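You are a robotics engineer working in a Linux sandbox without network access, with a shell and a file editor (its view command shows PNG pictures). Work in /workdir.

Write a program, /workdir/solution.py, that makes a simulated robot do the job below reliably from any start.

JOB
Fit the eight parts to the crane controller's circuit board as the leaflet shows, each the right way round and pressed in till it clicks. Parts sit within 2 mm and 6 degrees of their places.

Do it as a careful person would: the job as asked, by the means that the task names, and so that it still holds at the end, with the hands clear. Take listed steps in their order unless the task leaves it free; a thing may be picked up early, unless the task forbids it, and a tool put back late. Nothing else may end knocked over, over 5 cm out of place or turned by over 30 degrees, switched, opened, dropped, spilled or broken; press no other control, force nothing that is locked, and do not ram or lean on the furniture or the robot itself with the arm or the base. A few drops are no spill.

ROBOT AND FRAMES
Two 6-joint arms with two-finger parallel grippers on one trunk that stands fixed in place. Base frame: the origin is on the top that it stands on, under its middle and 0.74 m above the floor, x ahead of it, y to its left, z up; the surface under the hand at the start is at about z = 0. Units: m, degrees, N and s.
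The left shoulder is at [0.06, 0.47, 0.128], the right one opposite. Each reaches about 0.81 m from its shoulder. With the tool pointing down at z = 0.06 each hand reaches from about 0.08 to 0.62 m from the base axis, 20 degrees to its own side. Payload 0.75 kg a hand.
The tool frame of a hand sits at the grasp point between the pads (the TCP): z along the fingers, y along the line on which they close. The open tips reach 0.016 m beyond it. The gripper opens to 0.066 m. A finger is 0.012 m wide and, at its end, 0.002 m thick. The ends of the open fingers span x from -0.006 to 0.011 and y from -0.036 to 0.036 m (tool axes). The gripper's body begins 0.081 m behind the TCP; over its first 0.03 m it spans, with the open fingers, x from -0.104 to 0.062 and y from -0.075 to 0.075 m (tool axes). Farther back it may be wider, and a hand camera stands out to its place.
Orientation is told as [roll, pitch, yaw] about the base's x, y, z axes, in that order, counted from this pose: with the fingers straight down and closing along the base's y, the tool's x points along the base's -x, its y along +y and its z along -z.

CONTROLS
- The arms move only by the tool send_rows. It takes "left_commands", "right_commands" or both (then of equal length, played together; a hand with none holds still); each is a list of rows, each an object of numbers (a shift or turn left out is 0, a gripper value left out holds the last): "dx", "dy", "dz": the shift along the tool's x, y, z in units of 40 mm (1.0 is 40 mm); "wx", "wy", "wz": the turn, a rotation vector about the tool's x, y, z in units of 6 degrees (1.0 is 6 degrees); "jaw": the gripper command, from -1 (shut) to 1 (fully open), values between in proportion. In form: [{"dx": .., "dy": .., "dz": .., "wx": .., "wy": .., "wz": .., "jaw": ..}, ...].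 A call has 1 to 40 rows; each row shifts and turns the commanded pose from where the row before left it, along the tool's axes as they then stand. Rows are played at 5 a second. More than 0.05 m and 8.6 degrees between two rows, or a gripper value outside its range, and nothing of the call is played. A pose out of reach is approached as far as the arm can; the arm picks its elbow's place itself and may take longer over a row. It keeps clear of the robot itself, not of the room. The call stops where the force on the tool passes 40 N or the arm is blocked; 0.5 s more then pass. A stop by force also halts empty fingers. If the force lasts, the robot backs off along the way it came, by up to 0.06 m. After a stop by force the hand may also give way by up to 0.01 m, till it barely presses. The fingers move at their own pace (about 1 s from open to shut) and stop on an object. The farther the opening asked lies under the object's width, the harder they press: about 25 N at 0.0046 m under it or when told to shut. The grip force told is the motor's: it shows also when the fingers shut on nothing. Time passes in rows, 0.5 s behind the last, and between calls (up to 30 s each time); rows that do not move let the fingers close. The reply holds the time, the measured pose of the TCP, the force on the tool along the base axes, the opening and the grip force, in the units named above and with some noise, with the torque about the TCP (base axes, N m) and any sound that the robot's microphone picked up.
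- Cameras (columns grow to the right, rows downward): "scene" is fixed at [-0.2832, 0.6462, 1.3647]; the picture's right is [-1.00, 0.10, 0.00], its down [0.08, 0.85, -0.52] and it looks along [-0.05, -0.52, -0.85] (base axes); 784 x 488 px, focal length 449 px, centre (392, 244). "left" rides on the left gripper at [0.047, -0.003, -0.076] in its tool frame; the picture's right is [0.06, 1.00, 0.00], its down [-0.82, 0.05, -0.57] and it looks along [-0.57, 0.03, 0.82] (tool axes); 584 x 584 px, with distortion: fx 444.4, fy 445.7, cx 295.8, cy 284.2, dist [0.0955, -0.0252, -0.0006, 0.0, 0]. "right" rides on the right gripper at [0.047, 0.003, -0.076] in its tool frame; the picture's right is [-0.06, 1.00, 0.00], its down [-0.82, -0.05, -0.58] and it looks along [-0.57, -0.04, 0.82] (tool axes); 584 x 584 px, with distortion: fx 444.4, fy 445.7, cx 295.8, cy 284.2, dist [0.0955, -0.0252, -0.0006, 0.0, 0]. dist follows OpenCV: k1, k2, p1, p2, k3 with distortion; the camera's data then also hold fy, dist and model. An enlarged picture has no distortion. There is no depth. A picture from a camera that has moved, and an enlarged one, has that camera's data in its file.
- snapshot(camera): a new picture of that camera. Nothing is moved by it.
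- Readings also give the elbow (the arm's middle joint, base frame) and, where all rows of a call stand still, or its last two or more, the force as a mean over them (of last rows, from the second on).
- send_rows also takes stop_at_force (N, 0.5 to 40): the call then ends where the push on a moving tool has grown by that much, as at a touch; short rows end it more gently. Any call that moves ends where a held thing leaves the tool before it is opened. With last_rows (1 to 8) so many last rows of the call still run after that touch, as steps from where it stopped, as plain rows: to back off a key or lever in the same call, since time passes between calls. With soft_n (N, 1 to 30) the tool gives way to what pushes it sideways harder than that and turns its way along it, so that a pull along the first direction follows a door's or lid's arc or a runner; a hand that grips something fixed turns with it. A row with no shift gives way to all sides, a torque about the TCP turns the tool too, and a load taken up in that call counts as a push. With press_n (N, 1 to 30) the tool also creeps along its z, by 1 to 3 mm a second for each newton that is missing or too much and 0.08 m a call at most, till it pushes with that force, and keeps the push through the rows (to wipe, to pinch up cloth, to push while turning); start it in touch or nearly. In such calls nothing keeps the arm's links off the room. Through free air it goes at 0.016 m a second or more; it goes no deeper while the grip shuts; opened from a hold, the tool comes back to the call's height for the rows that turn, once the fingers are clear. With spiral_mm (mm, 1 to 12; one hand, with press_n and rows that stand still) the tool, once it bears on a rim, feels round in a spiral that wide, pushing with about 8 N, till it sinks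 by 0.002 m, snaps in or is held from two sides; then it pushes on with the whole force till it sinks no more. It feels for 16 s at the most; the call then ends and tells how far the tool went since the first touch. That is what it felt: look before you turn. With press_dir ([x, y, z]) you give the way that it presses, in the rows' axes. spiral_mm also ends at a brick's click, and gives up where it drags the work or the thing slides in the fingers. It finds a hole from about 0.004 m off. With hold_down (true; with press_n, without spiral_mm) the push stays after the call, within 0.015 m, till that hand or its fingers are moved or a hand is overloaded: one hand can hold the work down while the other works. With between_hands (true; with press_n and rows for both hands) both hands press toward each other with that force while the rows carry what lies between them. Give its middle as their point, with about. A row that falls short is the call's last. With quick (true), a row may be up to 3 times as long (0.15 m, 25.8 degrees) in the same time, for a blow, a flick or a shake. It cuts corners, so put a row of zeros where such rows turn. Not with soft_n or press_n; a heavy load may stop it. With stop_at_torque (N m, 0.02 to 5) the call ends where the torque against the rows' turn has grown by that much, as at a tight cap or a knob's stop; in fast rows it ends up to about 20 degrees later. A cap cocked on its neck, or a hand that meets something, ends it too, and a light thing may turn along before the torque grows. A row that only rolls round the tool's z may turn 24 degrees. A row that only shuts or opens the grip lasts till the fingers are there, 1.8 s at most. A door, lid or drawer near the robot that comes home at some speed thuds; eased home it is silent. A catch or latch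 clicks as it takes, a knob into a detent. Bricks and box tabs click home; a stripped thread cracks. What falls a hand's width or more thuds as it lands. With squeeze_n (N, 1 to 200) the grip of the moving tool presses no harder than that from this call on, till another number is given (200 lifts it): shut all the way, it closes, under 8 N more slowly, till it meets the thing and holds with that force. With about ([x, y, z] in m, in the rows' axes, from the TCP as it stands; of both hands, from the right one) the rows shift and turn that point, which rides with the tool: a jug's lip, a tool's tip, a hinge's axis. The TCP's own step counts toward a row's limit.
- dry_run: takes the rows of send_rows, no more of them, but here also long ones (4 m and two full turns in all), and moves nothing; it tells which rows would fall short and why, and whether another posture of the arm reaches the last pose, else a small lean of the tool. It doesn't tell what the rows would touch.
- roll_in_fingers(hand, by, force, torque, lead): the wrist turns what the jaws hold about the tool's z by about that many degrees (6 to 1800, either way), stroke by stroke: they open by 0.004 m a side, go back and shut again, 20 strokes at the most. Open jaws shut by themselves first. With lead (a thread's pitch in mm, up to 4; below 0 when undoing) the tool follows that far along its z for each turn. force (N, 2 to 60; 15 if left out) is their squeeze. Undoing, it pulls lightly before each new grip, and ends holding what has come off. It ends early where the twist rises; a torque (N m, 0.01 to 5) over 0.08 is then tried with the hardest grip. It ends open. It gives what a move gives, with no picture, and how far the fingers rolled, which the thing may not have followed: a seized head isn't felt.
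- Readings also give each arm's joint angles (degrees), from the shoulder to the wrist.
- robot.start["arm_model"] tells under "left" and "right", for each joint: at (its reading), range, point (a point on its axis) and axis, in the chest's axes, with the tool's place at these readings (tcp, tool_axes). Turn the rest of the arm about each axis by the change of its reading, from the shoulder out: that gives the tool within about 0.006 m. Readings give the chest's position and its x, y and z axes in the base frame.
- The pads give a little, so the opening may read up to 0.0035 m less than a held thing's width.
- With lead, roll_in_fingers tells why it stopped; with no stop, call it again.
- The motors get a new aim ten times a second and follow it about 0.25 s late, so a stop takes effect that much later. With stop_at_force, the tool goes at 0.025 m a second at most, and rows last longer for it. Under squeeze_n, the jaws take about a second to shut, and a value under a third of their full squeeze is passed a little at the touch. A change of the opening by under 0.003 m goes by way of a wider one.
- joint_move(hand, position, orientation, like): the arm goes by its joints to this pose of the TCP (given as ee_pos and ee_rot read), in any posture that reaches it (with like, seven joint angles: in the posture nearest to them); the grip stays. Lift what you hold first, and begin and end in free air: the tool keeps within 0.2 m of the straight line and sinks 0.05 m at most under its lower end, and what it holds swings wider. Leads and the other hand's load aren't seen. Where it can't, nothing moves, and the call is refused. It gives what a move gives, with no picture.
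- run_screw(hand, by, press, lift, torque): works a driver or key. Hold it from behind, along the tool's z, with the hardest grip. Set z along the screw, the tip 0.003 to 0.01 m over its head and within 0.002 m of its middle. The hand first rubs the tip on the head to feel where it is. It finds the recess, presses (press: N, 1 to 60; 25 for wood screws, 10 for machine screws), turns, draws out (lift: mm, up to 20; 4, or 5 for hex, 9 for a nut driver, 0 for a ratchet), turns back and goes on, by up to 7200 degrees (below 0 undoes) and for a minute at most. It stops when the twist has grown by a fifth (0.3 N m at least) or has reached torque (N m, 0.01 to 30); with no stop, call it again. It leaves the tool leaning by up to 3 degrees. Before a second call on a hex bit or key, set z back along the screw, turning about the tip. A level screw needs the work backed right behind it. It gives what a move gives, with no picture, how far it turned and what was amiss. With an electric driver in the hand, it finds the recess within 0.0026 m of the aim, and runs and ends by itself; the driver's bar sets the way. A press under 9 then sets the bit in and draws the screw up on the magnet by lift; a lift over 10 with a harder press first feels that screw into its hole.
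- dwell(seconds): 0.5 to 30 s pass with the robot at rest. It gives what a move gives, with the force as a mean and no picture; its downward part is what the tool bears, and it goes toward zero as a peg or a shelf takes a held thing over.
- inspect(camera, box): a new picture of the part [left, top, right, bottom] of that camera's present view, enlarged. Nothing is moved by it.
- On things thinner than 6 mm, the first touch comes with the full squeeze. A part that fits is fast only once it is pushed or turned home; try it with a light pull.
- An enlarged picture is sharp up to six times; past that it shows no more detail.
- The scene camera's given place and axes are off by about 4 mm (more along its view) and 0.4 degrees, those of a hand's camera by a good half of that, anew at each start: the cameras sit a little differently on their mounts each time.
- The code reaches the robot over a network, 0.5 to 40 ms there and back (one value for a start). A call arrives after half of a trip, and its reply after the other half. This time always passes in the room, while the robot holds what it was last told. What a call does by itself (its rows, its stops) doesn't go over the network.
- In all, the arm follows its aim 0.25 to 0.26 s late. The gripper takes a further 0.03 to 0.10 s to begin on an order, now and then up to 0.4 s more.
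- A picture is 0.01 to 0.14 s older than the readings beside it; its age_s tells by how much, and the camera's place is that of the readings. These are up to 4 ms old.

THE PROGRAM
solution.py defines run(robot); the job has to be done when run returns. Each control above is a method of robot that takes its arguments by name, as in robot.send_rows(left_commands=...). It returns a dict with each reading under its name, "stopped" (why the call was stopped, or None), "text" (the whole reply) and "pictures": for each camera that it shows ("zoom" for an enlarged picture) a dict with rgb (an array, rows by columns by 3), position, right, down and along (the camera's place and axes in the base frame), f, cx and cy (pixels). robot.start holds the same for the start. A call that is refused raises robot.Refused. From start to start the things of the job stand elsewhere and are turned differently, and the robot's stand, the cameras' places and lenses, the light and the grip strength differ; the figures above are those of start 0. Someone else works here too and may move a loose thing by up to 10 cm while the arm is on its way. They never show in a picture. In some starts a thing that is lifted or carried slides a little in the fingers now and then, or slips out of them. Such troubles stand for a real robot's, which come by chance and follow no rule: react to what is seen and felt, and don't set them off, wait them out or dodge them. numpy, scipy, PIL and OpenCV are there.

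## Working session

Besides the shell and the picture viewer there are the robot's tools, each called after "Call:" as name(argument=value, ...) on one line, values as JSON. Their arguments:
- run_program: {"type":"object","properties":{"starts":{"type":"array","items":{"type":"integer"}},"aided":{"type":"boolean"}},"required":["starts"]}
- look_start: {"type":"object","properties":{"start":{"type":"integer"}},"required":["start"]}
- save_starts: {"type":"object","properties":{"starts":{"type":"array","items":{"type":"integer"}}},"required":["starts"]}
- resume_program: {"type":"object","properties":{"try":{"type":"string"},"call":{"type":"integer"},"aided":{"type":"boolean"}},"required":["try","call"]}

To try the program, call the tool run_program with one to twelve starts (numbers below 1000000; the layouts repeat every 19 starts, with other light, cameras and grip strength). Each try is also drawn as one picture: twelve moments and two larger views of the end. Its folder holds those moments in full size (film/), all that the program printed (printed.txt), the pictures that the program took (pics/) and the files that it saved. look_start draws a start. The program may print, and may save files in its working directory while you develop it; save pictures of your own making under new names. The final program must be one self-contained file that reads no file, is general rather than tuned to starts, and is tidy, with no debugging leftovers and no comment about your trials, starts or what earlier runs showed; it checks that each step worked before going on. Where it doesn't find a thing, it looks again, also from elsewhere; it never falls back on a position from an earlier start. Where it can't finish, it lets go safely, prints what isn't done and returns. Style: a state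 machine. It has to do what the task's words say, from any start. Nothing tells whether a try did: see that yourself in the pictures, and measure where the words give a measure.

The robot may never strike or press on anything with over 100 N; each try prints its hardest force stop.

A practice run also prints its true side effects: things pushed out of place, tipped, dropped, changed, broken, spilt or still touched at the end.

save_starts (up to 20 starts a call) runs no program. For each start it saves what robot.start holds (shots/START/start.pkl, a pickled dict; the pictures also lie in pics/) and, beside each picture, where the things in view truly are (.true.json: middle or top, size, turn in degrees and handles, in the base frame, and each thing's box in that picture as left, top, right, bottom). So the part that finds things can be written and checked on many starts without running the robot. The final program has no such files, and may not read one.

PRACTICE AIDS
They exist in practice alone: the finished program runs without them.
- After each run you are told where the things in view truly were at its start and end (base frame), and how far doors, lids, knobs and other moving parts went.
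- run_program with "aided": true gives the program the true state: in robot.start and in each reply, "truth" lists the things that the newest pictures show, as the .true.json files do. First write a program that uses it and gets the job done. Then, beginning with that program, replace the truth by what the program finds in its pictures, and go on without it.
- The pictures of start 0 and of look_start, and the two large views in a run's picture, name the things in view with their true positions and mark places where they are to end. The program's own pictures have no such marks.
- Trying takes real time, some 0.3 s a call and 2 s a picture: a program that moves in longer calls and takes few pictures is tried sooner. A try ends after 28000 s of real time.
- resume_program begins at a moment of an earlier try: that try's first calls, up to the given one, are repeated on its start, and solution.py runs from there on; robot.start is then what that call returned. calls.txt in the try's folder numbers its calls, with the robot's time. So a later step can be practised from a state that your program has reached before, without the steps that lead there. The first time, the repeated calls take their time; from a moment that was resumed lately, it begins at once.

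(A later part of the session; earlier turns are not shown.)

```bash
cd /workdir && cat src/d_arm.py
```

```text
# ---------------------------------------------------------------- the arms

JOINTS = [0, 1, 3, 4, 5, 6]
OPEN = 66.0


class Trouble(Exception):
    """A step did not work out."""


class Arm:
    """One arm with its gripper and camera.

    Joint angles are always as the motors read them. `errors` holds what lies between those and
    the truth: the six joints' zeros, the stand's turn and shift, and the camera's turn. `lag`
    holds by how much each joint's command must lead it: against friction, and for each 100 mm
    of its load's lever. The robot doesn't tell its command, so `command` is reckoned from the
    rows and corrected, together with `lag`, by a Kalman filter with the covariance `doubt`.
    """

    def __init__(self, robot, side):
        self.robot, self.side = robot, side
        model = robot.start["arm_model"][side]
        chest = pose(Rotation.from_matrix(np.array(robot.start["chest axes"]).T).as_matrix(),
                     np.array(robot.start["chest position"]) * 1000)
        self.datum, self.limits = np.array(model["at"])[JOINTS], np.array(model["range"])[JOINTS]
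        self.pivots = carry(chest, np.array(model["point"])[JOINTS] * 1000)
        self.axes = unit(np.array(model["axis"])[JOINTS]) @ chest[:3, :3].T
        self.datum_tool = chest @ pose(Rotation.from_matrix(np.array(model["tool_axes"]).T).as_matrix(),
                                       np.array(model["tcp"]) * 1000)
        self.errors, self.sightings, self.clicks = np.zeros(15), [], 0
        self.lag = np.array([[0.27, 0.48, 0.5, 0.08, 0.12, 0.37], [0, 0.22, 0.15, 0.2, 0.3, 0]])
        self.doubt = np.diag(np.r_[np.zeros(6), np.full(6, 0.1), 0, 0.05, 0.05, 0.1, 0.2, 0] ** 2)
        self.read(robot.start)
        self.forget_command()
        self.asked, self.bias = OPEN, np.zeros(6)
        data = robot.start["pictures"][side]
        axes = Rotation.from_matrix(np.array([data["right"], data["down"], data["along"]]).T)
        self.plain_mount = inv(self.chain(self.q)[0]) @ pose(axes.as_matrix(),
                                                             np.array(data["position"]) * 1000)
        self.lens, self.gains = data, np.ones(3)

    # -- kinematics

    def chain(self, q):
        """The tool's pose, and the joints' pivots and axes, as the motors see them."""
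        turns = spin(self.axes * (q - self.datum)[..., None])
        m, pivots, axes = np.eye(4), [], []
        for k in range(6):
            m = m @ pose(turns[..., k, :, :], self.pivots[k] - turns[..., k, :, :] @ self.pivots[k])
            pivots.append(m[..., :3, :3] @ self.pivots[k] + m[..., :3, 3])
            axes.append(m[..., :3, :3] @ self.axes[k])
        return m @ self.datum_tool, np.stack(pivots, -2), np.stack(axes, -2)

    def unchain(self, tools, q):
        """Joint angles near q for these poses as the motors see them, and whether they get there."""
        q = np.broadcast_to(q, tools.shape[:-2] + (6,)).copy()
        for _ in range(25):
            m, pivots, axes = self.chain(q)
            miss = np.concatenate([spin_of(tools[..., :3, :3] @ np.swapaxes(m[..., :3, :3], -1, -2)) * 4,
                                   tools[..., :3, 3] - m[..., :3, 3]], -1)
            if np.abs(miss).max() < 1e-3:
                break
            slopes = np.concatenate([axes * 4, np.radians(np.cross(axes, m[..., None, :3, 3] - pivots))], -1)
            step = np.linalg.solve(slopes @ np.swapaxes(slopes, -1, -2) + 1e-3 * np.eye(6),
                                   slopes @ miss[..., None])[..., 0]
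            q += step * np.minimum(1, 25 / (np.abs(step).max(-1, keepdims=True) + 1e-9))
        return q, np.abs(miss).max(-1) < 0.05

    def stand(self, errors):
        return nudge(np.eye(4), errors[6:12], self.pivots[1])

    def forward(self, q, errors=None):
        errors = self.errors if errors is None else errors
        return self.stand(errors) @ self.chain(q + errors[:6])[0]

    def solve(self, tools, near=None):
        """Joint angles for these true poses, and how far they keep from their limits."""
        tools = inv(self.stand(self.errors)) @ tools
        if near is None:
            def bearings(m):
                out = heading(m[..., :3, 3] - 200 * m[..., :3, 2] - self.pivots[1])
                return out, heading(m[..., :3, 1]) - out

            (out, roll), (out_now, roll_now) = bearings(tools), bearings(self.datum_tool)
            near = np.broadcast_to([0.0, 15, 75, 0, 90, 0], out.shape + (6,)).copy()
            near[..., 0] = wrap(self.datum[0] + np.sign(self.axes[0, 2]) * (out - out_now))
            near[..., 5] = wrap(self.datum[5] + np.sign(self.axes[5, 2]) * (roll - roll_now))
        q, reached = self.unchain(tools, near)
        q = wrap(q - self.errors[:6])
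        low = np.maximum(self.limits[:, 0], [-180, -180, 6, -110, 15, -180])
        high = np.minimum(self.limits[:, 1], [180, 180, 180, 110, 180, 180])
        return q, np.where(reached, np.minimum(q - low, high - q).min(-1), -99)

    def base_room(self, q, width):
        """How far the gripper stays outside the zone round the arm's base that the robot guards."""
        points = carry_each(self.chain(q)[0], gripper_points(width))
        out = norm(points[..., :2] - self.pivots[1, :2], axis=-1)
        return np.maximum(out - 115, points[..., 2] - 68).min(-1)

    @property
    def tool(self):
        return self.forward(self.q)

    def mount_with(self, errors):
        return self.plain_mount @ pose(spin(errors[12:]))

    @property
    def mount(self):
        return self.mount_with(self.errors)

    def note_sighting(self, picture, fit):
        spread = inv(fit.certainty) + np.diag([0.12] * 3 + [0.4] * 3) ** 2
        self.sightings.append((self.q, inv(picture.camera) @ fit.pose, np.linalg.cholesky(inv(spread)).T))

    def sighting_misses(self, errors, board):
        """By how much the board's sightings disagree with these errors, in their own spreads."""
        if not self.sightings:
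            return np.zeros(0)
        cameras = self.forward(np.array([q for q, _, _ in self.sightings]), errors) @ self.mount_with(errors)
        return np.concatenate([weight @ step_between(board, camera @ seen)
                               for camera, (_, seen, weight) in zip(cameras, self.sightings)])

    # -- moving

    def read(self, reply):
        name = self.side + "_"
        rot = Rotation.from_euler("xyz", reply[name + "ee_rot"], degrees=True).as_matrix() @ DOWN
        self.q = self.unchain(pose(rot, np.array(reply[name + "ee_pos"]) * 1000),
                              np.array(reply[name + "joint angles"])[JOINTS])[0]
        self.width = reply[name + "gripper_width"] * 1000
        self.force = np.array(reply[name + "ft_force"])
        self.reply = reply
        self.clicks += any(word in str(reply.get("heard")) for word in ("snap", "click"))

    def levers(self, q):
        tool, pivots, axes = self.chain(q)
        return np.cross(axes, carry(tool, -140 * Z) - pivots)[:, 2] / 100

    def twists(self):
        """The tool's turn and its shift at the base's origin, for one degree of each joint."""
        _, pivots, axes = self.chain(self.q)
        return np.c_[axes, np.radians(np.cross(pivots, axes))].T

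    def command_for(self, q, way):
        """The command that brings the joints to q when they come this way (-1, 0 or 1 each)."""
        return q + self.lag[0] * way + self.lag[1] * self.levers(q)

    def learn_lag(self, way):
        """Learns from where the joints have come to rest after running this way through free air."""
        per_twist = inv(self.twists())
        slopes = np.c_[-per_twist, np.diag(way), np.diag(self.levers(self.q))]
        noise = np.diag(np.where(way, 0.22, 0.6) ** 2)
        gain = self.doubt @ slopes.T @ inv(slopes @ self.doubt @ slopes.T + noise)
        change = gain @ (self.command - self.command_for(self.q, way))
        self.command = self.command + per_twist @ change[:6]
        self.lag += change[6:].reshape(2, 6)
        self.doubt -= gain @ slopes @ self.doubt

    def forget_command(self, spread=0.5):
        """After a touch the robot moves its command by an amount that it does not tell."""
        self.command = self.command_for(self.q, np.zeros(6))
        self.doubt[:6], self.doubt[:, :6] = 0, 0
        self.doubt[:6, :6] = spread ** 2 * self.twists() @ self.twists().T

    def send(self, commands, pace=40.0, rest=0):
        """Plays joint commands as rows of at most `pace` mm."""
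        rows, last = [], self.command
        for command in commands:
            for count in itertools.count(1):
                tools = self.chain(np.linspace(last, command, count + 1))[0]
                steps = inv(tools[:-1]) @ tools[1:]
                moves, turns = steps[:, :3, 3], spin_of(steps[:, :3, :3])
                if norm(moves, axis=1).max() <= pace and norm(turns, axis=1).max() <= 8.2:
                    break
            rows += [dict(zip(("dx", "dy", "dz", "wx", "wy", "wz"), row))
                     for row in np.c_[moves / 40, turns / 6].tolist()]
            last = command
        rows += [{} for _ in range(rest)]
        rows[0]["jaw"] = float(np.clip(self.asked / 33 - 1, -1, 1))
        for k in range(0, len(rows), 40):
            self.read(self.robot.send_rows(**{self.side + "_commands": rows[k:k + 40]}))
            DEBUG.sent(self, last, rows[k:k + 40], {})  #DBG
            if self.reply["stopped"]:
                self.forget_command(1.0)
                raise Trouble(f"the {self.side} arm {self.reply['stopped'].split(';')[0]}")
        self.command = np.array(last)
        if any("out of reach" in key for key in self.reply):
            DEBUG.say("short", [v for k, v in self.reply.items() if "reach" in k])  #DBG
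            self.forget_command(1.0)

    def follow(self, path, pace=40.0, rest=0):
        """Runs through these joint angles in free air, leading each joint against its friction."""
        commands, last = [], self.q
        for q in path:
            way, far = np.sign(q - last) * (np.abs(q - last) > 0.25), np.abs(q - last) > 1.2
            commands.append(self.command_for(q, way))
            last = q
        self.aim = last  #DBG
        self.send(commands, pace, rest)
        if np.abs(self.q - last).max() > 5:
            self.forget_command(2.0)
            DEBUG.say("short", last, self.q)  #DBG
            raise Trouble(f"the {self.side} arm fell short")
        if far.sum() > 3:
            self.learn_lag(way * far)
            self.bias = np.zeros(6)

    def slide(self, move, pace=10.0):
        """Shifts the tool along a straight line."""
        tools = between(self.tool, shift(move) @ self.tool, int(norm(move) / 20) + 1)
        self.follow(self.solve(tools, self.q)[0], pace)

    def push(self, move):
        """Shifts the command, and so presses harder on whatever the tool touches."""
        self.send([self.command + self.solve(shift(move) @ self.tool, self.q)[0] - self.q])

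    def relax(self):
        self.send([self.command_for(self.q, np.zeros(6))])

    def trim(self, goal, joints, tolerance):
        """Swings these joints to their goal, again and again, till each is within `tolerance` mm."""
        tool, pivots, axes = self.chain(self.q)
        reach = np.radians(np.maximum(norm(np.cross(axes, carry(tool, TIP) - pivots), axis=1), 45))
        way, lead = np.where(goal > self.q, 1.0, -1.0), np.zeros(6)
        for _ in range(6):
            off = joints & (np.abs(goal - self.q) * reach > tolerance)
            if not off.any():
                break
            command = np.where(off, self.command_for(goal, way) + lead, self.command_for(self.q, np.zeros(6)))
            wound_up = command - way * off * (2 * self.lag[0] + 1.2)
            self.send([wound_up, wound_up, (wound_up + command) / 2, command])
            lead += 0.8 * off * (goal - self.q)

    def dip(self, goal, back, tolerance, free=True):
        """Comes to a pose from `back` mm beyond it, as exactly as friction allows. Returns the miss.

        The joints that hardly move on the way are set first. What the others miss by is added to
        their aim for the next dip.
        """
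        start = shift(back) @ goal
        top = self.solve(start, self.q)[0]
        path = self.solve(between(start, goal, max(2, round(norm(back) / 7.5))), top)[0]
        moving = np.abs(path[-1] - top) > 0.9
        way = np.sign(path[-1] - top) * moving
        top, path = np.where(moving, top, path[-1]), np.where(moving, path, path[-1])
        if np.abs(top - self.q).max() > 1.2:
            self.send([self.command_for(top, np.sign(top - self.q) * (np.abs(top - self.q) > 0.4))], 15.0)
        self.trim(top, ~moving, tolerance)
        path = np.where(moving, path + self.bias, self.q)
        self.aim = path[-1]  #DBG
        self.send([self.command_for(q, way) for q in path])
        if free:
            self.bias += 0.8 * moving * (path[-1] - self.bias - self.q)
        return step_between(goal, self.tool, TIP)

    def grip(self, width):
        self.asked = width
        self.send([], rest=1)

    # -- looking

    def picture(self, data):
        fingers = [carry(self.tool, corners) for corners in finger_solids(self.width)]
        picture = Picture(data, self.tool @ self.mount, self.gains).without(fingers)
        DEBUG.picture(self, data, picture)  #DBG
        return picture

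    def snapshot(self):
        return self.picture(self.robot.snapshot(camera=self.side)["pictures"][self.side])

    def close_up(self, point, radius):
        """An enlarged picture of what lies within `radius` of a point."""
        local = carry(inv(self.tool @ self.mount), point)
        size = np.array(self.lens["rgb"].shape[1::-1])
        half = np.clip(radius * self.lens["f"] / max(local[2], 20), 50, size.min() / 2)
        middle = local[:2] / max(local[2], 20) * self.lens["f"] + [self.lens["cx"], self.lens["cy"]]
        middle = np.clip(middle, half, size - half)
        frame = np.r_[middle - half, middle + half].astype(int).tolist()
        return self.picture(self.robot.inspect(camera=self.side, box=frame)["pictures"]["zoom"])

    def aimed(self, points, bearings, leans, distances, raised=0.22):
        """Tool poses whose camera has a point this far off and this much above its middle.

        The camera looks along the bearing; a lean of 0 leaves the fingers straight down.
        """
        rot = spin(np.multiply.outer(bearings, Z)) @ spin(np.multiply.outer(leans, -Y)) @ DOWN
        sight = np.multiply.outer(distances, self.mount[:3, :3] @ unit(np.array([0, -raised, 1])))
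        return pose(rot, points - (rot @ (sight + self.mount[:3, 3])[..., None])[..., 0])


def calibrate(arms, board, board_known):
    """Sets the arms' errors from their sightings of the board. Returns the board's pose."""
    spreads = np.r_[np.full(6, 3.0), np.full(3, 0.4), np.full(3, 3.0), np.full(3, 0.3)]

    def unpack(x):
        return x[3:].reshape(-1, 15), nudge(board, np.r_[0, 0, x[:3], 0])

    def misses(x):
        errors, moved = unpack(x)
        return np.concatenate([x[:3] * (100 if board_known else 0.001), (errors / spreads).ravel()]
                              + [arm.sighting_misses(e, moved) for arm, e in zip(arms, errors)])

    start = np.concatenate([np.zeros(3)] + [arm.errors for arm in arms])
    errors, moved = unpack(least_squares(misses, start, loss="soft_l1", f_scale=2.5, max_nfev=25).x)
    for arm, e in zip(arms, errors):
        arm.errors = e
    return moved
```

```bash
cd /workdir && cat src/f_room.py src/g_plan.py
```

```text
# ---------------------------------------------------------------- what is in the way

WOOD = box(0, 12, 500, 250, -BOARD_HEIGHT, WOOD_HEIGHT - BOARD_HEIGHT, "wood")[0]
CLEATS = ([box(a * 76, b * 68, 28, 13, -11, -5.5, "wood")[0] for a in (-1, 1) for b in (-1, 1)]
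          + [box(a * 105, 0, 13, 28, -11, -5.5, "wood")[0] for a in (-1, 1)])
WALL = box(0, 490, 3000, 200, -BOARD_HEIGHT, 1000, "wall")[0]
# The leaflet's frame lies under the middle of its foot, x the way it leans.
LEAFLET_LEAN = np.array([189.5, 0, 265])
LEAFLET = np.array([corner + y * Y for y in (-210, 210)
                    for corner in (0 * X, 194 * X, LEAFLET_LEAN, LEAFLET_LEAN + 4 * X)])
STANDS = [cylinder(0, 0, 112, 0, 450, "robot")[0]] + [
    cylinder(60, y, diameter, 0, height, "robot")[0]
    for y in (-470, 470) for diameter, height in ((210, 22), (130, 180))]


def lattice(low, high, pitch):
    """Points on the faces of a box."""
    axes = [np.linspace(a, b, int((b - a) / pitch) + 2) for a, b in zip(low, high)]
    points = np.array(list(itertools.product(*axes)))
    return points[((points == low) | (points == high)).any(1)]


GRIPPER_BODY = np.vstack([
    lattice((-30, -75, -100), (30, 75, -70), 25), lattice((30, -24, -95), (62, 24, -70), 20),
    lattice((-112, -25, -140), (-30, 25, -97), 28), lattice((-35, -35, -235), (35, 35, -100), 45)])


def shut_gripper():
    """Points on the shut gripper, the way each moves as it opens, and how much room each wants."""
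    points, sides = [], []
    for z, side in itertools.product((16, 13, 10, 6, 2, -3, -8, -14, -22, -30, -38, -52), (-1, 1)):
        left, right, inner, outer = (np.interp(-z, -FINGER[:, 0], FINGER[:, k]) for k in range(1, 5))
        points += [(x, side * y, z) for y in (inner, outer) for x in (left, (left + right) / 2, right)]
        sides += [side] * 6
    points = np.vstack([points, GRIPPER_BODY])
    return (points, np.outer(sides + [0] * len(GRIPPER_BODY), Y / 2),
            np.interp(-points[:, 2], [-16, 30, 70, 200], [1.0, 3.0, 5.0, 12.0]))


SHUT, OPENING, ROOM_WANTED = shut_gripper()


def gripper_points(width):
    return SHUT + np.multiply.outer(width, OPENING)


class Block:
    """A convex obstacle."""

    def __init__(self, corners):
        self.corners, self.planes = corners, planes_of(corners)
        self.low, self.high = corners.min(0), corners.max(0)

    def distance(self, points):
        return (points @ self.planes[:, :3].T + self.planes[:, 3]).max(-1)


class Thing:
    """A loose part, or a patch of colour that may be one. Its pose is None till it is examined."""

    def __init__(self, kind, point, merit=1.0, m=None):
        self.kind, self.point, self.merit, self.pose = kind, point, merit, m
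        self.put_by = None

    def settle(self, m):
        self.pose, self.point = m, carry(m, self.kind.centre)

    def block(self):
        if self.pose is not None:
            return Block(carry(self.pose, self.kind.hull))
        return Block(cylinder(*self.point[:2], 1.8 * self.kind.radius, 0, self.point[2] + 16, "")[0])


class Room:
    """All that is known of the table.

    failures: tool poses at which something went wrong with the part that is being fitted.
    vain: directions in that part which were upward when it was put down and fell the wrong way.
    """

    def __init__(self):
        self.board, self.leaflet, self.cloths = None, None, []
        self.slots, self.things, self.failures, self.vain = leaflet_steps(), [], [], []
        self.refresh()

    def refresh(self):
        """Rebuilds the models after the board, the leaflet, a cloth or a slot has changed."""
        fitted = [(carry(slot.seat, corners), material) for slot in self.slots if slot.filled
                  for corners, material in slot.kind.solids]
        self.board_shape = Shape(BOARD_SOLIDS + fitted, 2.5)
        self.fixed = [Block(corners) for corners in STANDS + self.cloths]
        if self.board is not None:
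            self.fixed.append(Block(carry(self.leaflet, LEAFLET) if self.leaflet is not None else
                                    carry(behind(self.board, 165), LEAFLET * [1, 1.5, 1])))
            kit = [WALL, WOOD, box(0, 0, 196, 124, -11, -8, "")[0], box(0, 0, 180, 110, -9, 0, "")[0],
                   box(2, 1, 160, 88, 0, SOCKET_HEIGHT, "")[0], cylinder(38, -26, 7, 0, 18, "")[0]]
            self.fixed += [Block(carry(self.board, corners)) for corners in kit + CLEATS]
            self.fixed += [Block(carry(self.board @ slot.seat, slot.kind.hull))
                           for slot in self.slots if slot.filled]

    def blocks(self, without=None):
        return self.fixed + [thing.block() for thing in self.things if thing is not without]

    def distance(self, points, blocks, limit=30.0):
        """How far the points are from the table and the blocks, up to a limit."""
        flat = points.reshape(-1, 3)
        out = np.minimum(flat[:, 2], limit)
        low, high = flat.min(0, initial=1e9), flat.max(0, initial=-1e9)
        for block in blocks:
            if (low < block.high + limit).all() and (high > block.low - limit).all():
                near = np.flatnonzero(((flat > block.low - limit) & (flat < block.high + limit)).all(1))
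                out[near] = np.minimum(out[near], block.distance(flat[near]))
        return out.reshape(points.shape[:-1])

    def clearance(self, tools, width, blocks, load=None):
        """The room to spare round the gripper, and round a load's corners, at these poses."""
        points, wanted = gripper_points(width), ROOM_WANTED
        if load is not None:
            points, wanted = np.vstack([points, load]), np.r_[wanted, np.ones(len(load))]
        return (self.distance(carry_each(tools, points), blocks) - wanted).min(-1)

    def shunning(self, tools):
        """How many times something went wrong at about each of these tool poses."""
        count = np.zeros(len(tools))
        for failed in self.failures:
            offs = inv(failed) @ tools
            count += np.hypot(norm(offs[:, :3, 3], axis=1), norm(spin_of(offs[:, :3, :3]), axis=1)) < 30
        return count

    def over_wood(self, points):
        """How far inside the wood's edge the points lie, seen from above."""
        local = carry(inv(self.board), points)
        return np.minimum(250 - np.abs(local[..., 0]), 125 - np.abs(local[..., 1] - 12))

    def over_board(self, points):
        local = carry(inv(self.board), points)
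        return np.minimum(90 - np.abs(local[..., 0]), 55 - np.abs(local[..., 1]))

    def ground(self, points):
        return np.where(self.over_board(points) > 0, BOARD_HEIGHT,
                        np.where(self.over_wood(points) > 0, WOOD_HEIGHT, 0.0))

    def hovering(self, kind, m):
        """How far above the ground a part in this pose would be."""
        points = carry(m, kind.hull)
        under = [self.ground(points + np.r_[move, 0]) for move in ring(4) * 4]
        gaps = (points[:, 2] - np.array([self.ground(points)] + under)).min(1)
        return gaps[np.abs(gaps).argmin()]

    def in_sight(self, eyes, point, blocks):
        """By how much the lines from these eyes to a point pass everything, up to 10 mm."""
        spots = point + unit(eyes - point)[..., None, :] * np.arange(22, 150, 8)[:, None]
        step = 0 if self.board is None else np.maximum(self.ground(spots[..., 2, :]) - self.ground(point), 0)
        return self.distance(spots, blocks, 10.0).min(-1) - 0.4 * step


def behind(board, distance):
    """The pose of a leaflet that stands this far behind the board's middle."""
    return pose(board[:3, :3] @ spin(90 * Z), carry(board, distance * Y) * [1, 1, 0])


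def find_leaflet(pictures, board):
    """The leaflet's pose, from its bright foot and sides. None if the pictures don't show it."""
    lean = unit(LEAFLET_LEAN)
    foot = [(y * Y, lean) for y in np.linspace(-200, 200, 41)]
    sides = [(s * 210 * Y + k * lean, -s * Y) for s in (-1, 1) for k in np.linspace(8, 120, 12)]
    edge, inward = (np.array(column) for column in zip(*foot + sides))
    probes = np.array([edge + 3 * inward, edge - 3 * inward])
    greys = [p.blurred(1.0).mean(2) * p.free * (to_hsv(p.blurred(1.0))[..., 1] < 0.24) for p in pictures]

    def merits(poses):
        spots = carry_each(poses, probes[:, None])
        total = np.zeros(len(poses))
        for picture, grey in zip(pictures, greys):
            inside, outside = (sample(grey, picture.pixel(s).round(), cv2.BORDER_CONSTANT) for s in spots)
            step = np.clip((inside - outside) / (inside + 10), -0.15, 0.15)
            total += (step * (outside > 25) * (inside > 100)).sum(1)
        return total

    best = behind(board, 195)
    for xs, ys, yaws in ((np.arange(-54, 55, 3), np.arange(-120, 121, 20), np.arange(-9, 10, 1.5)),
                         (np.arange(-4, 5, 1), np.arange(-24, 25, 3), np.arange(-1.5, 2, 0.5))):
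        grid = np.array(list(itertools.product(xs, ys, [0], yaws)))
        poses = best @ pose(spin(np.outer(grid[:, 3], Z)), grid[:, :3])
        merit = merits(poses)
        best = poses[merit.argmax()]
    return best if merit.max() > 3 else None


def find_cloths(pictures, room):
    """Heaps standing on the parts of the table that look like cloth from wherever they are seen."""
    pitch = 6.0
    grid = np.dstack(np.meshgrid(np.arange(0, 640, pitch), np.arange(-700, 700, pitch)))
    points = np.dstack([grid, np.full(grid.shape[:2], 12.0)])
    cloth, bare = np.zeros(grid.shape[:2]), np.zeros(grid.shape[:2])
    for picture in pictures:
        uv = picture.pixel(points)
        teal = sample(picture.unlike("cloth"), uv) < 0.5
        teal = cv2.morphologyEx(teal.astype(np.uint8), cv2.MORPH_CLOSE, np.ones((5, 5))) > 0
        cloth, bare = cloth + (teal & picture.shows(uv)), bare + (~teal & picture.shows(uv))
    mask = ((cloth > 0) & (bare == 0) & (room.over_board(points) < -30)).astype(np.uint8)
    count, labels = cv2.connectedComponents(cv2.morphologyEx(mask, cv2.MORPH_OPEN, np.ones((3, 3))))
    heaps = []
    for label in range(1, count):
        foot = grid[labels == label]
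        if len(foot) > 60:
            inward = foot.mean(0) - foot
            top = foot + unit(inward) * np.minimum(45, 0.8 * norm(inward, axis=1))[:, None]
            corners = np.vstack([np.c_[xy, np.full(len(xy), z)] for xy, z in ((foot, 0), (foot, 25), (top, 135))])
            heaps.append(corners[ConvexHull(corners).vertices])
    return heaps


def blobs(share, sigma):
    """How much a map looks like a spot of this size at each place. Lines count for nothing."""
    slopes = np.gradient(cv2.GaussianBlur(share, (0, 0), sigma))
    (a, b), (_, c) = (np.gradient(slope) for slope in slopes)
    return np.maximum(-(a + c) - np.hypot(a - c, 2 * b), 0) * sigma ** 2 * 1.5


def find_things(pictures, room):
    """What may be loose parts: spots of their colours that all views agree on.

    The plug is as green as the board, so on the board it may be anywhere.
    """
    pitch = 2.5
    grid = np.dstack(np.meshgrid(np.arange(-90, 580, pitch), np.arange(-500, 440, pitch), [0.0]))
    grid[..., 2] = room.ground(grid) + 11
    known = [corners for corners, _ in room.board_shape.solids[2:]] + CLEATS
    stands = STANDS + [np.vstack([cylinder(x, y, 238, 0, 22, "")[0] for x in (-60, 60)]) for y in (-470, 470)]
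    known = [carry(room.board, corners) for corners in known] + stands
    tints = [kind.colour for kind in KINDS] + ["board", "cloth"]
    shares, views = np.zeros((len(tints),) + grid.shape[:2]), np.zeros(grid.shape[:2])
    for picture in pictures:
        picture, uv = picture.without(known, 1.5), picture.pixel(grid)
        costs = np.array([picture.unlike(tint) for tint in tints])
        weight = picture.shows(uv) * np.minimum(300 / norm(grid - picture.camera[:3, 3], axis=-1), 1) ** 4
        views += weight
        for share, mask in zip(shares, (costs < 0.5) & (costs == costs.min(0))):
            share += weight * sample(cv2.GaussianBlur(mask.astype(np.float32), (0, 0), 1.5), uv)
    shares /= views + 0.25
    allowed = np.min([Block(corners).distance(grid) for corners in stands], 0) > 2
    allowed &= Block(carry(room.board, WALL)).distance(grid) > 60
    if room.leaflet is not None:
        local = carry(inv(room.leaflet), grid)
        allowed &= (local[..., 0] < 6) | (np.abs(local[..., 1]) > 212)
    merits = np.array([blobs(share * allowed, 0.55 * kind.radius / pitch) for kind, share in zip(KINDS, shares)])
    merits[KINDS.index(PLUG)] *= room.over_board(grid) < -10
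    merits[KINDS.index(DISPLAY)] /= 1 + 25 * cv2.GaussianBlur(shares[-1], (0, 0), 15 / pitch)
    DEBUG.maps = shares, merits, grid, views  #DBG
    things = [Thing(PLUG, carry(room.board, np.array([x, y, 12])), 0.02)
              for x in np.linspace(-80, 80, 6) for y in np.linspace(-45, 45, 4)]
    for dark in (False, True):
        among = merits * np.array([(kind is DISPLAY) == dark for kind in KINDS])[:, None, None]
        while among.max() > 0.008:
            k, row, column = np.unravel_index(among.argmax(), among.shape)
            things.append(Thing(KINDS[k], grid[row, column], among.max()))
            near = norm(grid - grid[row, column], axis=-1) < KINDS[k].radius + 10
            among[:, near] = 0
            merits[:, near] *= 0.1 if things[-1].merit > 0.02 else 0.7
    return things


# ---------------------------------------------------------------- planning

BACK = 32.0


def pinch(axis, side, place, tilt=0.0, bite=0.0):
    """Tool poses in a part's frame with the fingertips `bite` beyond a place."""
    closing = side * np.eye(3)[axis]
    rot = np.c_[np.cross(closing, -Z), closing, -Z] @ spin(np.multiply.outer(tilt, Y))
    return pose(rot, place + rot @ (bite * Z - TIP))


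def same_poses(kind, m):
    """All the poses in which the part lies just as it does in m."""
    if kind.twins == 0:
        if np.hypot(m[2, 0], m[2, 1]) > 0.1:
            return m @ pose(spin(heading(m[2, :2]) * Z))[None]
        return m @ pose(spin(np.outer(np.arange(0, 180, 15), Z)))
    return m[None]


def moves_to_stand(up):
    """How many turnings over it takes to stand a part up that has this direction upward."""
    return np.digitize(angle(up, Z), [20, 128])


class Plan:
    """An arm takes a part by `grasp` (the tool in the part's frame) and brings it to `goal`."""

    def __init__(self, arm, start, grasp, width, opening, merit):
        self.arm, self.start, self.grasp, self.merit = arm, start, grasp, merit
        self.width, self.opening = width, opening
        self.goal, self.resting, self.fits = None, None, False

    def to(self, goal, merit, resting=None):
        plan = Plan(self.arm, self.start, self.grasp, self.width, self.opening, self.merit + merit)
        plan.goal, plan.resting, plan.fits = goal, resting, resting is None
        return plan


class Planner:
    """Chooses how to take a part and where to bring it. `daring` is the room it may lack."""

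    def __init__(self, room, arms, thing, slot, daring=0.0):
        self.room, self.arms, self.kind, self.slot = room, arms, slot.kind, slot
        self.blocks, self.daring = room.blocks(thing), daring
        self.seatings = {}

    def ease(self, arm, tools, width):
        """How well an arm gets at these tool poses and away from them; under 0 if it can't."""
        q, margin = arm.solve(np.array([tools, tools @ shift(-BACK * Z), shift(BACK * Z) @ tools]))
        margin = np.minimum(margin, arm.base_room(q, width) + 5 * self.daring).min(0)
        across = (tools[:, 1, 3] * arm.pivots[0, 1] < 0) & (tools[:, 0, 3] < 120)
        return np.where((margin > 4) & ~across, np.minimum(margin, 30) / 8, -100)

    def spare(self, tools, width):
        poses = np.array([tools @ shift(-back * Z) for back in (0, 8, 18, BACK)])
        return (self.room.clearance(poses, width, self.blocks) - [[0], [0], [1], [3]]).min(0) + self.daring

    def picks(self, m, grasps, widths):
        """Plans, as yet without a goal, for those of the grasps that can be made."""
        plans = []
        cramped = min(norm((m[:3, 3] - arm.pivots[1])[:2]) for arm in self.arms) < 170
        for start in same_poses(self.kind, m):
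            for width in np.unique(widths):
                chosen = grasps[(widths == width) & ((start @ grasps)[:, 2, 2] < -0.45)]
                if len(chosen):
                    wide, narrow = min(width + 15, OPEN), width + 8
                    spares = np.array([self.spare(start @ chosen, wide), self.spare(start @ chosen, narrow)])
                    merits = np.where(spares < 0, -100, np.minimum(spares, 4) - [[9 * cramped], [2.5]])
                    plans += [Plan(None, start, grasp, width, (wide, narrow)[merit.argmax()], merit.max())
                              for grasp, merit in zip(chosen, merits.T) if merit.max() > -50]
        if not plans:
            return []
        tools = np.array([plan.start @ plan.grasp for plan in plans])
        for plan, count in zip(plans, self.room.shunning(tools)):
            plan.merit -= 6 * count
        openings = np.array([plan.opening for plan in plans])
        return [Plan(arm, plan.start, plan.grasp, plan.width, plan.opening, plan.merit + ease) for arm in self.arms
                for plan, ease in zip(plans, self.ease(arm, tools, openings)) if ease > 0]

    def seating(self, plan):
        """The best of the seats that suit the part for this arm and grasp, and its merit."""
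        key = plan.arm.side, plan.grasp.tobytes()
        if key not in self.seatings:
            turns = {0: (0, 90, 180, 270), 1: (0,), 2: (0, 180)}[self.kind.twins]
            seats = self.room.board @ self.slot.seat @ pose(spin(np.outer(turns, Z)))
            tools = seats @ plan.grasp
            view = self.room.over_board(tools[:, :3, 3] + 55 * tools[:, :3, 0])
            spare = self.room.clearance(shift(4 * Z) @ tools, plan.width + 10, self.blocks)
            ease = self.ease(plan.arm, tools, OPEN)
            merits = 2 * ease + np.clip(view, -20, 20) / 4 - 100 * ((spare < -self.daring) | (ease < 2.2))
            self.seatings[key] = seats[merits.argmax()], merits.max()
        return self.seatings[key]

    def fitting(self, m):
        """The best plan that takes the part straight to its slot, or None."""
        grasps = [(pinch(axis, side, height * Z), width)
                  for axis, width, height in self.kind.grips for side in (-1, 1)]
        plans = [plan.to(*self.seating(plan)) for plan in self.picks(m, *map(np.array, zip(*grasps)))]
        return max((plan for plan in plans if plan.merit > 0), key=lambda plan: plan.merit, default=None)

    def spots(self, near):
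        """Open, level places to put the part down, the handiest first."""
        room, radius = self.room, self.kind.radius
        grid = np.array(list(itertools.product(np.arange(-330, 331, 22.0), np.arange(-200, 131, 22.0), [0])))
        spots = carry(room.board, grid)
        spots[:, 2] = room.ground(spots)
        rim = spots[:, None] + np.c_[ring(12) * (radius + 12), np.zeros(12)]
        level = (room.ground(rim) == spots[:, 2:]).all(1) & (room.over_board(spots) < -radius - 35)
        others = [block for block in self.blocks if block.high[2] > WOOD_HEIGHT + 1]
        free = np.min([block.distance(spots + 4 * Z) for block in others], 0) - radius
        cost = (norm((spots - room.board[:3, 3])[:, :2], axis=1) + 0.3 * norm(spots - near, axis=1)
                - 2.0 * np.minimum(free, 55) + 25 * (spots[:, 2] == 0))
        chosen = []
        for k in np.argsort(cost):
            if level[k] and free[k] > 15 and spots[k, 0] > 110 and all(norm(spots[k] - s) > 40 for s in chosen):
                chosen.append(spots[k])
        return np.array(chosen).reshape(-1, 3)

    def turnings(self, plans):
        """For each plan the best tilt at which to put the part down: merit, tilt, plan, rest."""
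        kind, tilts = self.kind, np.arange(-66, 67, 6.0)
        tools, wobbles = pose(spin(np.outer(tilts, Y)) @ DOWN), spin(np.outer([0, -6, 6], Y))
        out, known = [], {}
        for plan in plans:
            key = plan.grasp.tobytes()
            if key not in known:
                parts = tools @ inv(plan.grasp)
                lowest = (kind.hull @ parts[:, 2, :3].T).min(0) + parts[:, 2, 3]
                spare = self.room.clearance(shift(np.outer(-lowest, Z)) @ tools, plan.width, []) + self.daring
                known[key] = (-1e9, 0, None)
                for k in np.flatnonzero(spare > 0):
                    rot = parts[k, :3, :3]
                    rests = [kind.come_to_rest(off @ rot) for off in wobbles]
                    left = max(moves_to_stand(rest[2]) for rest in rests)
                    shaky = max(angle(rests[0][2], rest[2]) for rest in rests) > 16
                    roll = angle(rot[2], rests[0][2])
                    merit = (min(spare[k], 4) - 30 * left - 12 * shaky - roll / 4 - abs(tilts[k]) / 15
                             - 10 * sum(angle(rot[2], up) < 8 for up in self.room.vain))
                    if roll < 40 + 15 * self.daring:
                        known[key] = max(known[key], (merit, tilts[k], rests[0]), key=lambda t: t[0])
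            merit, tilt, rest = known[key]
            if rest is not None:
                slant = angle((plan.start @ plan.grasp)[:3, 2], -Z)
                out.append((plan.merit + merit - slant / 15, tilt, plan, rest))
        return sorted(out, key=lambda t: -t[0])

    def set_downs(self, plan, tilt, rest, spots):
        """Plans that put the part down on these spots with the tool at this tilt, the best first."""
        kind, yaws = self.kind, spin(np.outer(np.arange(0, 360, 30), Z))
        rots = np.tile(yaws @ spin(tilt * Y) @ DOWN @ plan.grasp[:3, :3].T, (len(spots), 1, 1))
        where, rests = np.repeat(spots, len(yaws), 0), np.tile(yaws @ rest, (len(spots), 1, 1))

        def standing(r):
            return pose(r, where - (r @ kind.weight) * [1, 1, 0] - np.outer((kind.hull @ r[:, 2].T).min(0), Z))

        goals = standing(rots)
        spare = self.spare(goals @ plan.grasp, min(plan.width + 12, OPEN))
        merits = (np.where(spare > 0, np.minimum(spare, 5), -100) + self.ease(plan.arm, goals @ plan.grasp, OPEN)
                  - 0.25 * (np.arange(len(goals)) // len(yaws)) - 10 * self.room.shunning(goals @ plan.grasp))
        return [plan.to(goals[k], merits[k], standing(rests)[k]) for k in np.argsort(-merits) if merits[k] > -50]

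    def laying(self, plan):
        """The best plan that puts down a part that is already in the hand, or None."""
        spots = self.spots(plan.start[:3, 3])[:16]
        for _, tilt, _, rest in self.turnings([plan]):
            return next(iter(self.set_downs(plan, tilt, rest, spots)), None)
        return None

    def moving(self, m, look_ahead=True, better_only=False):
        """The best plan that puts the part down more nearly upright, or handier. Or None."""
        tilts = np.arange(-180, 180, 7.5)
        grasps = [(grasp, width) for axis, width, across, height in self.kind.holds for side in (-1, 1)
                  for grasp in pinch(axis, side, across * np.eye(3)[1 - axis] + height * Z, tilts, 3.0)]
        grasps += [(grasp, width) for axis, width, height in self.kind.grips for side in (-1, 1)
                   for grasp in pinch(axis, side, height * Z, np.arange(-30, 31, 10.0))]
        options = self.turnings(self.picks(m, *map(np.array, zip(*grasps))))
        spots, now = self.spots(m[:3, 3]), moves_to_stand(m[2, :3])
        for left in range(now + (not better_only)):
            tried, dead_ends = set(), []
            for _, tilt, plan, rest in options:
                way = plan.arm.side, plan.width, np.sign(tilt), np.sign((plan.start @ plan.grasp)[2, 0])
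                if (moves_to_stand(rest[2]) != left or way in tried or len(tried) > 5
                        or left > 0 and any(angle(rest[2], up) < 5 for up in dead_ends)):
                    continue
                tried.add(way)
                reachable = spots[norm((spots - plan.arm.pivots[1])[:, :2], axis=1) < 640][:12]
                downs = self.set_downs(plan, tilt, rest, reachable) if len(reachable) else []
                if downs and not look_ahead:
                    return downs[0]
                for down in downs[:60 if left == 0 else 6]:
                    if self.fitting(down.resting) if left == 0 else self.moving(down.resting, False, True):
                        return down
                dead_ends += [rest[2]] if downs else []
        return None


def choose_plan(room, arms, thing, slot):
    for daring in (0.0, 1.5, 4.0):
        planner = Planner(room, arms, thing, slot, daring)
        plan = planner.fitting(thing.pose) or planner.moving(thing.pose)
        if plan:
            return plan
    return None


def route(room, arm, goal, blocks, load=None):
    """Joint angles to go through so as to get to `goal` clear of everything."""
    def raised(q, height):
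        tool = arm.forward(q)
        inward = unit((arm.pivots[1] - tool[:3, 3]) * [1, 1, 0])
        for pull in (0, 0.5, 1.2):
            up, margin = arm.solve(shift(height * (Z + pull * inward)) @ tool, q)
            if margin > 0:
                return up
        return q

    def spare(path):
        legs = [np.linspace(a, b, int(np.abs(b - a).max() / 2.5) + 2) for a, b in zip([arm.q] + path, path)]
        tools = arm.forward(np.vstack(legs))
        width = max(arm.width, arm.asked)
        guarded = arm.base_room(np.vstack(legs), width)
        from_ends = np.minimum(*(norm(tools[:, :3, 3] - tools[k, :3, 3], axis=1) for k in (0, -1)))
        wanted = np.minimum(0.3 * from_ends, 16)
        return (np.minimum(room.clearance(tools, width, blocks, load), guarded) - wanted).min()

    paths = [[goal]]
    for height in (35, 80, 140):
        if spare(paths[-1]) > 0:
            return paths[-1]
        above = raised(arm.q, height), raised(goal, height)
        paths.append([above[0], above[1], goal])
    return max(paths, key=spare)


def viewpoint(room, arm, point, bearing, leans, distances, keep_from=()):
    """Joint angles for a look at a point, along a bearing if one is wanted. None if there are none."""
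    options = np.array(list(itertools.product(np.arange(0, 360, 20.0) + (bearing or 0), leans, distances)))
    tools, blocks = arm.aimed(point, *options.T, raised=0.1), room.blocks()
    q, margin = arm.solve(tools)
    merit = (np.minimum(margin, 20) / 4 - np.abs(q - arm.q).max(1) / 40
             - np.abs(options[:, 1] - leans[0]) / 5 - np.abs(options[:, 2] - distances[0]) / 20
             + room.in_sight((tools @ arm.mount)[:, :3, 3], point, blocks) - 20 * room.shunning(tools))
    if bearing is not None:
        merit -= np.abs(wrap(options[:, 0] - bearing)) / 6
    for other in keep_from:
        merit -= np.maximum(80 - np.abs(wrap(options[:, 0] - other)), 0) / 4
    across = (tools[:, 1, 3] * arm.pivots[0, 1] < 0) & (tools[:, 0, 3] < 120)
    allowed = (margin > 5) & (arm.base_room(q, OPEN) > 22) & ~across & (room.clearance(tools, OPEN, blocks) > 10)
    return q[np.where(allowed, merit, -1e9).argmax()] if allowed.any() else None
```

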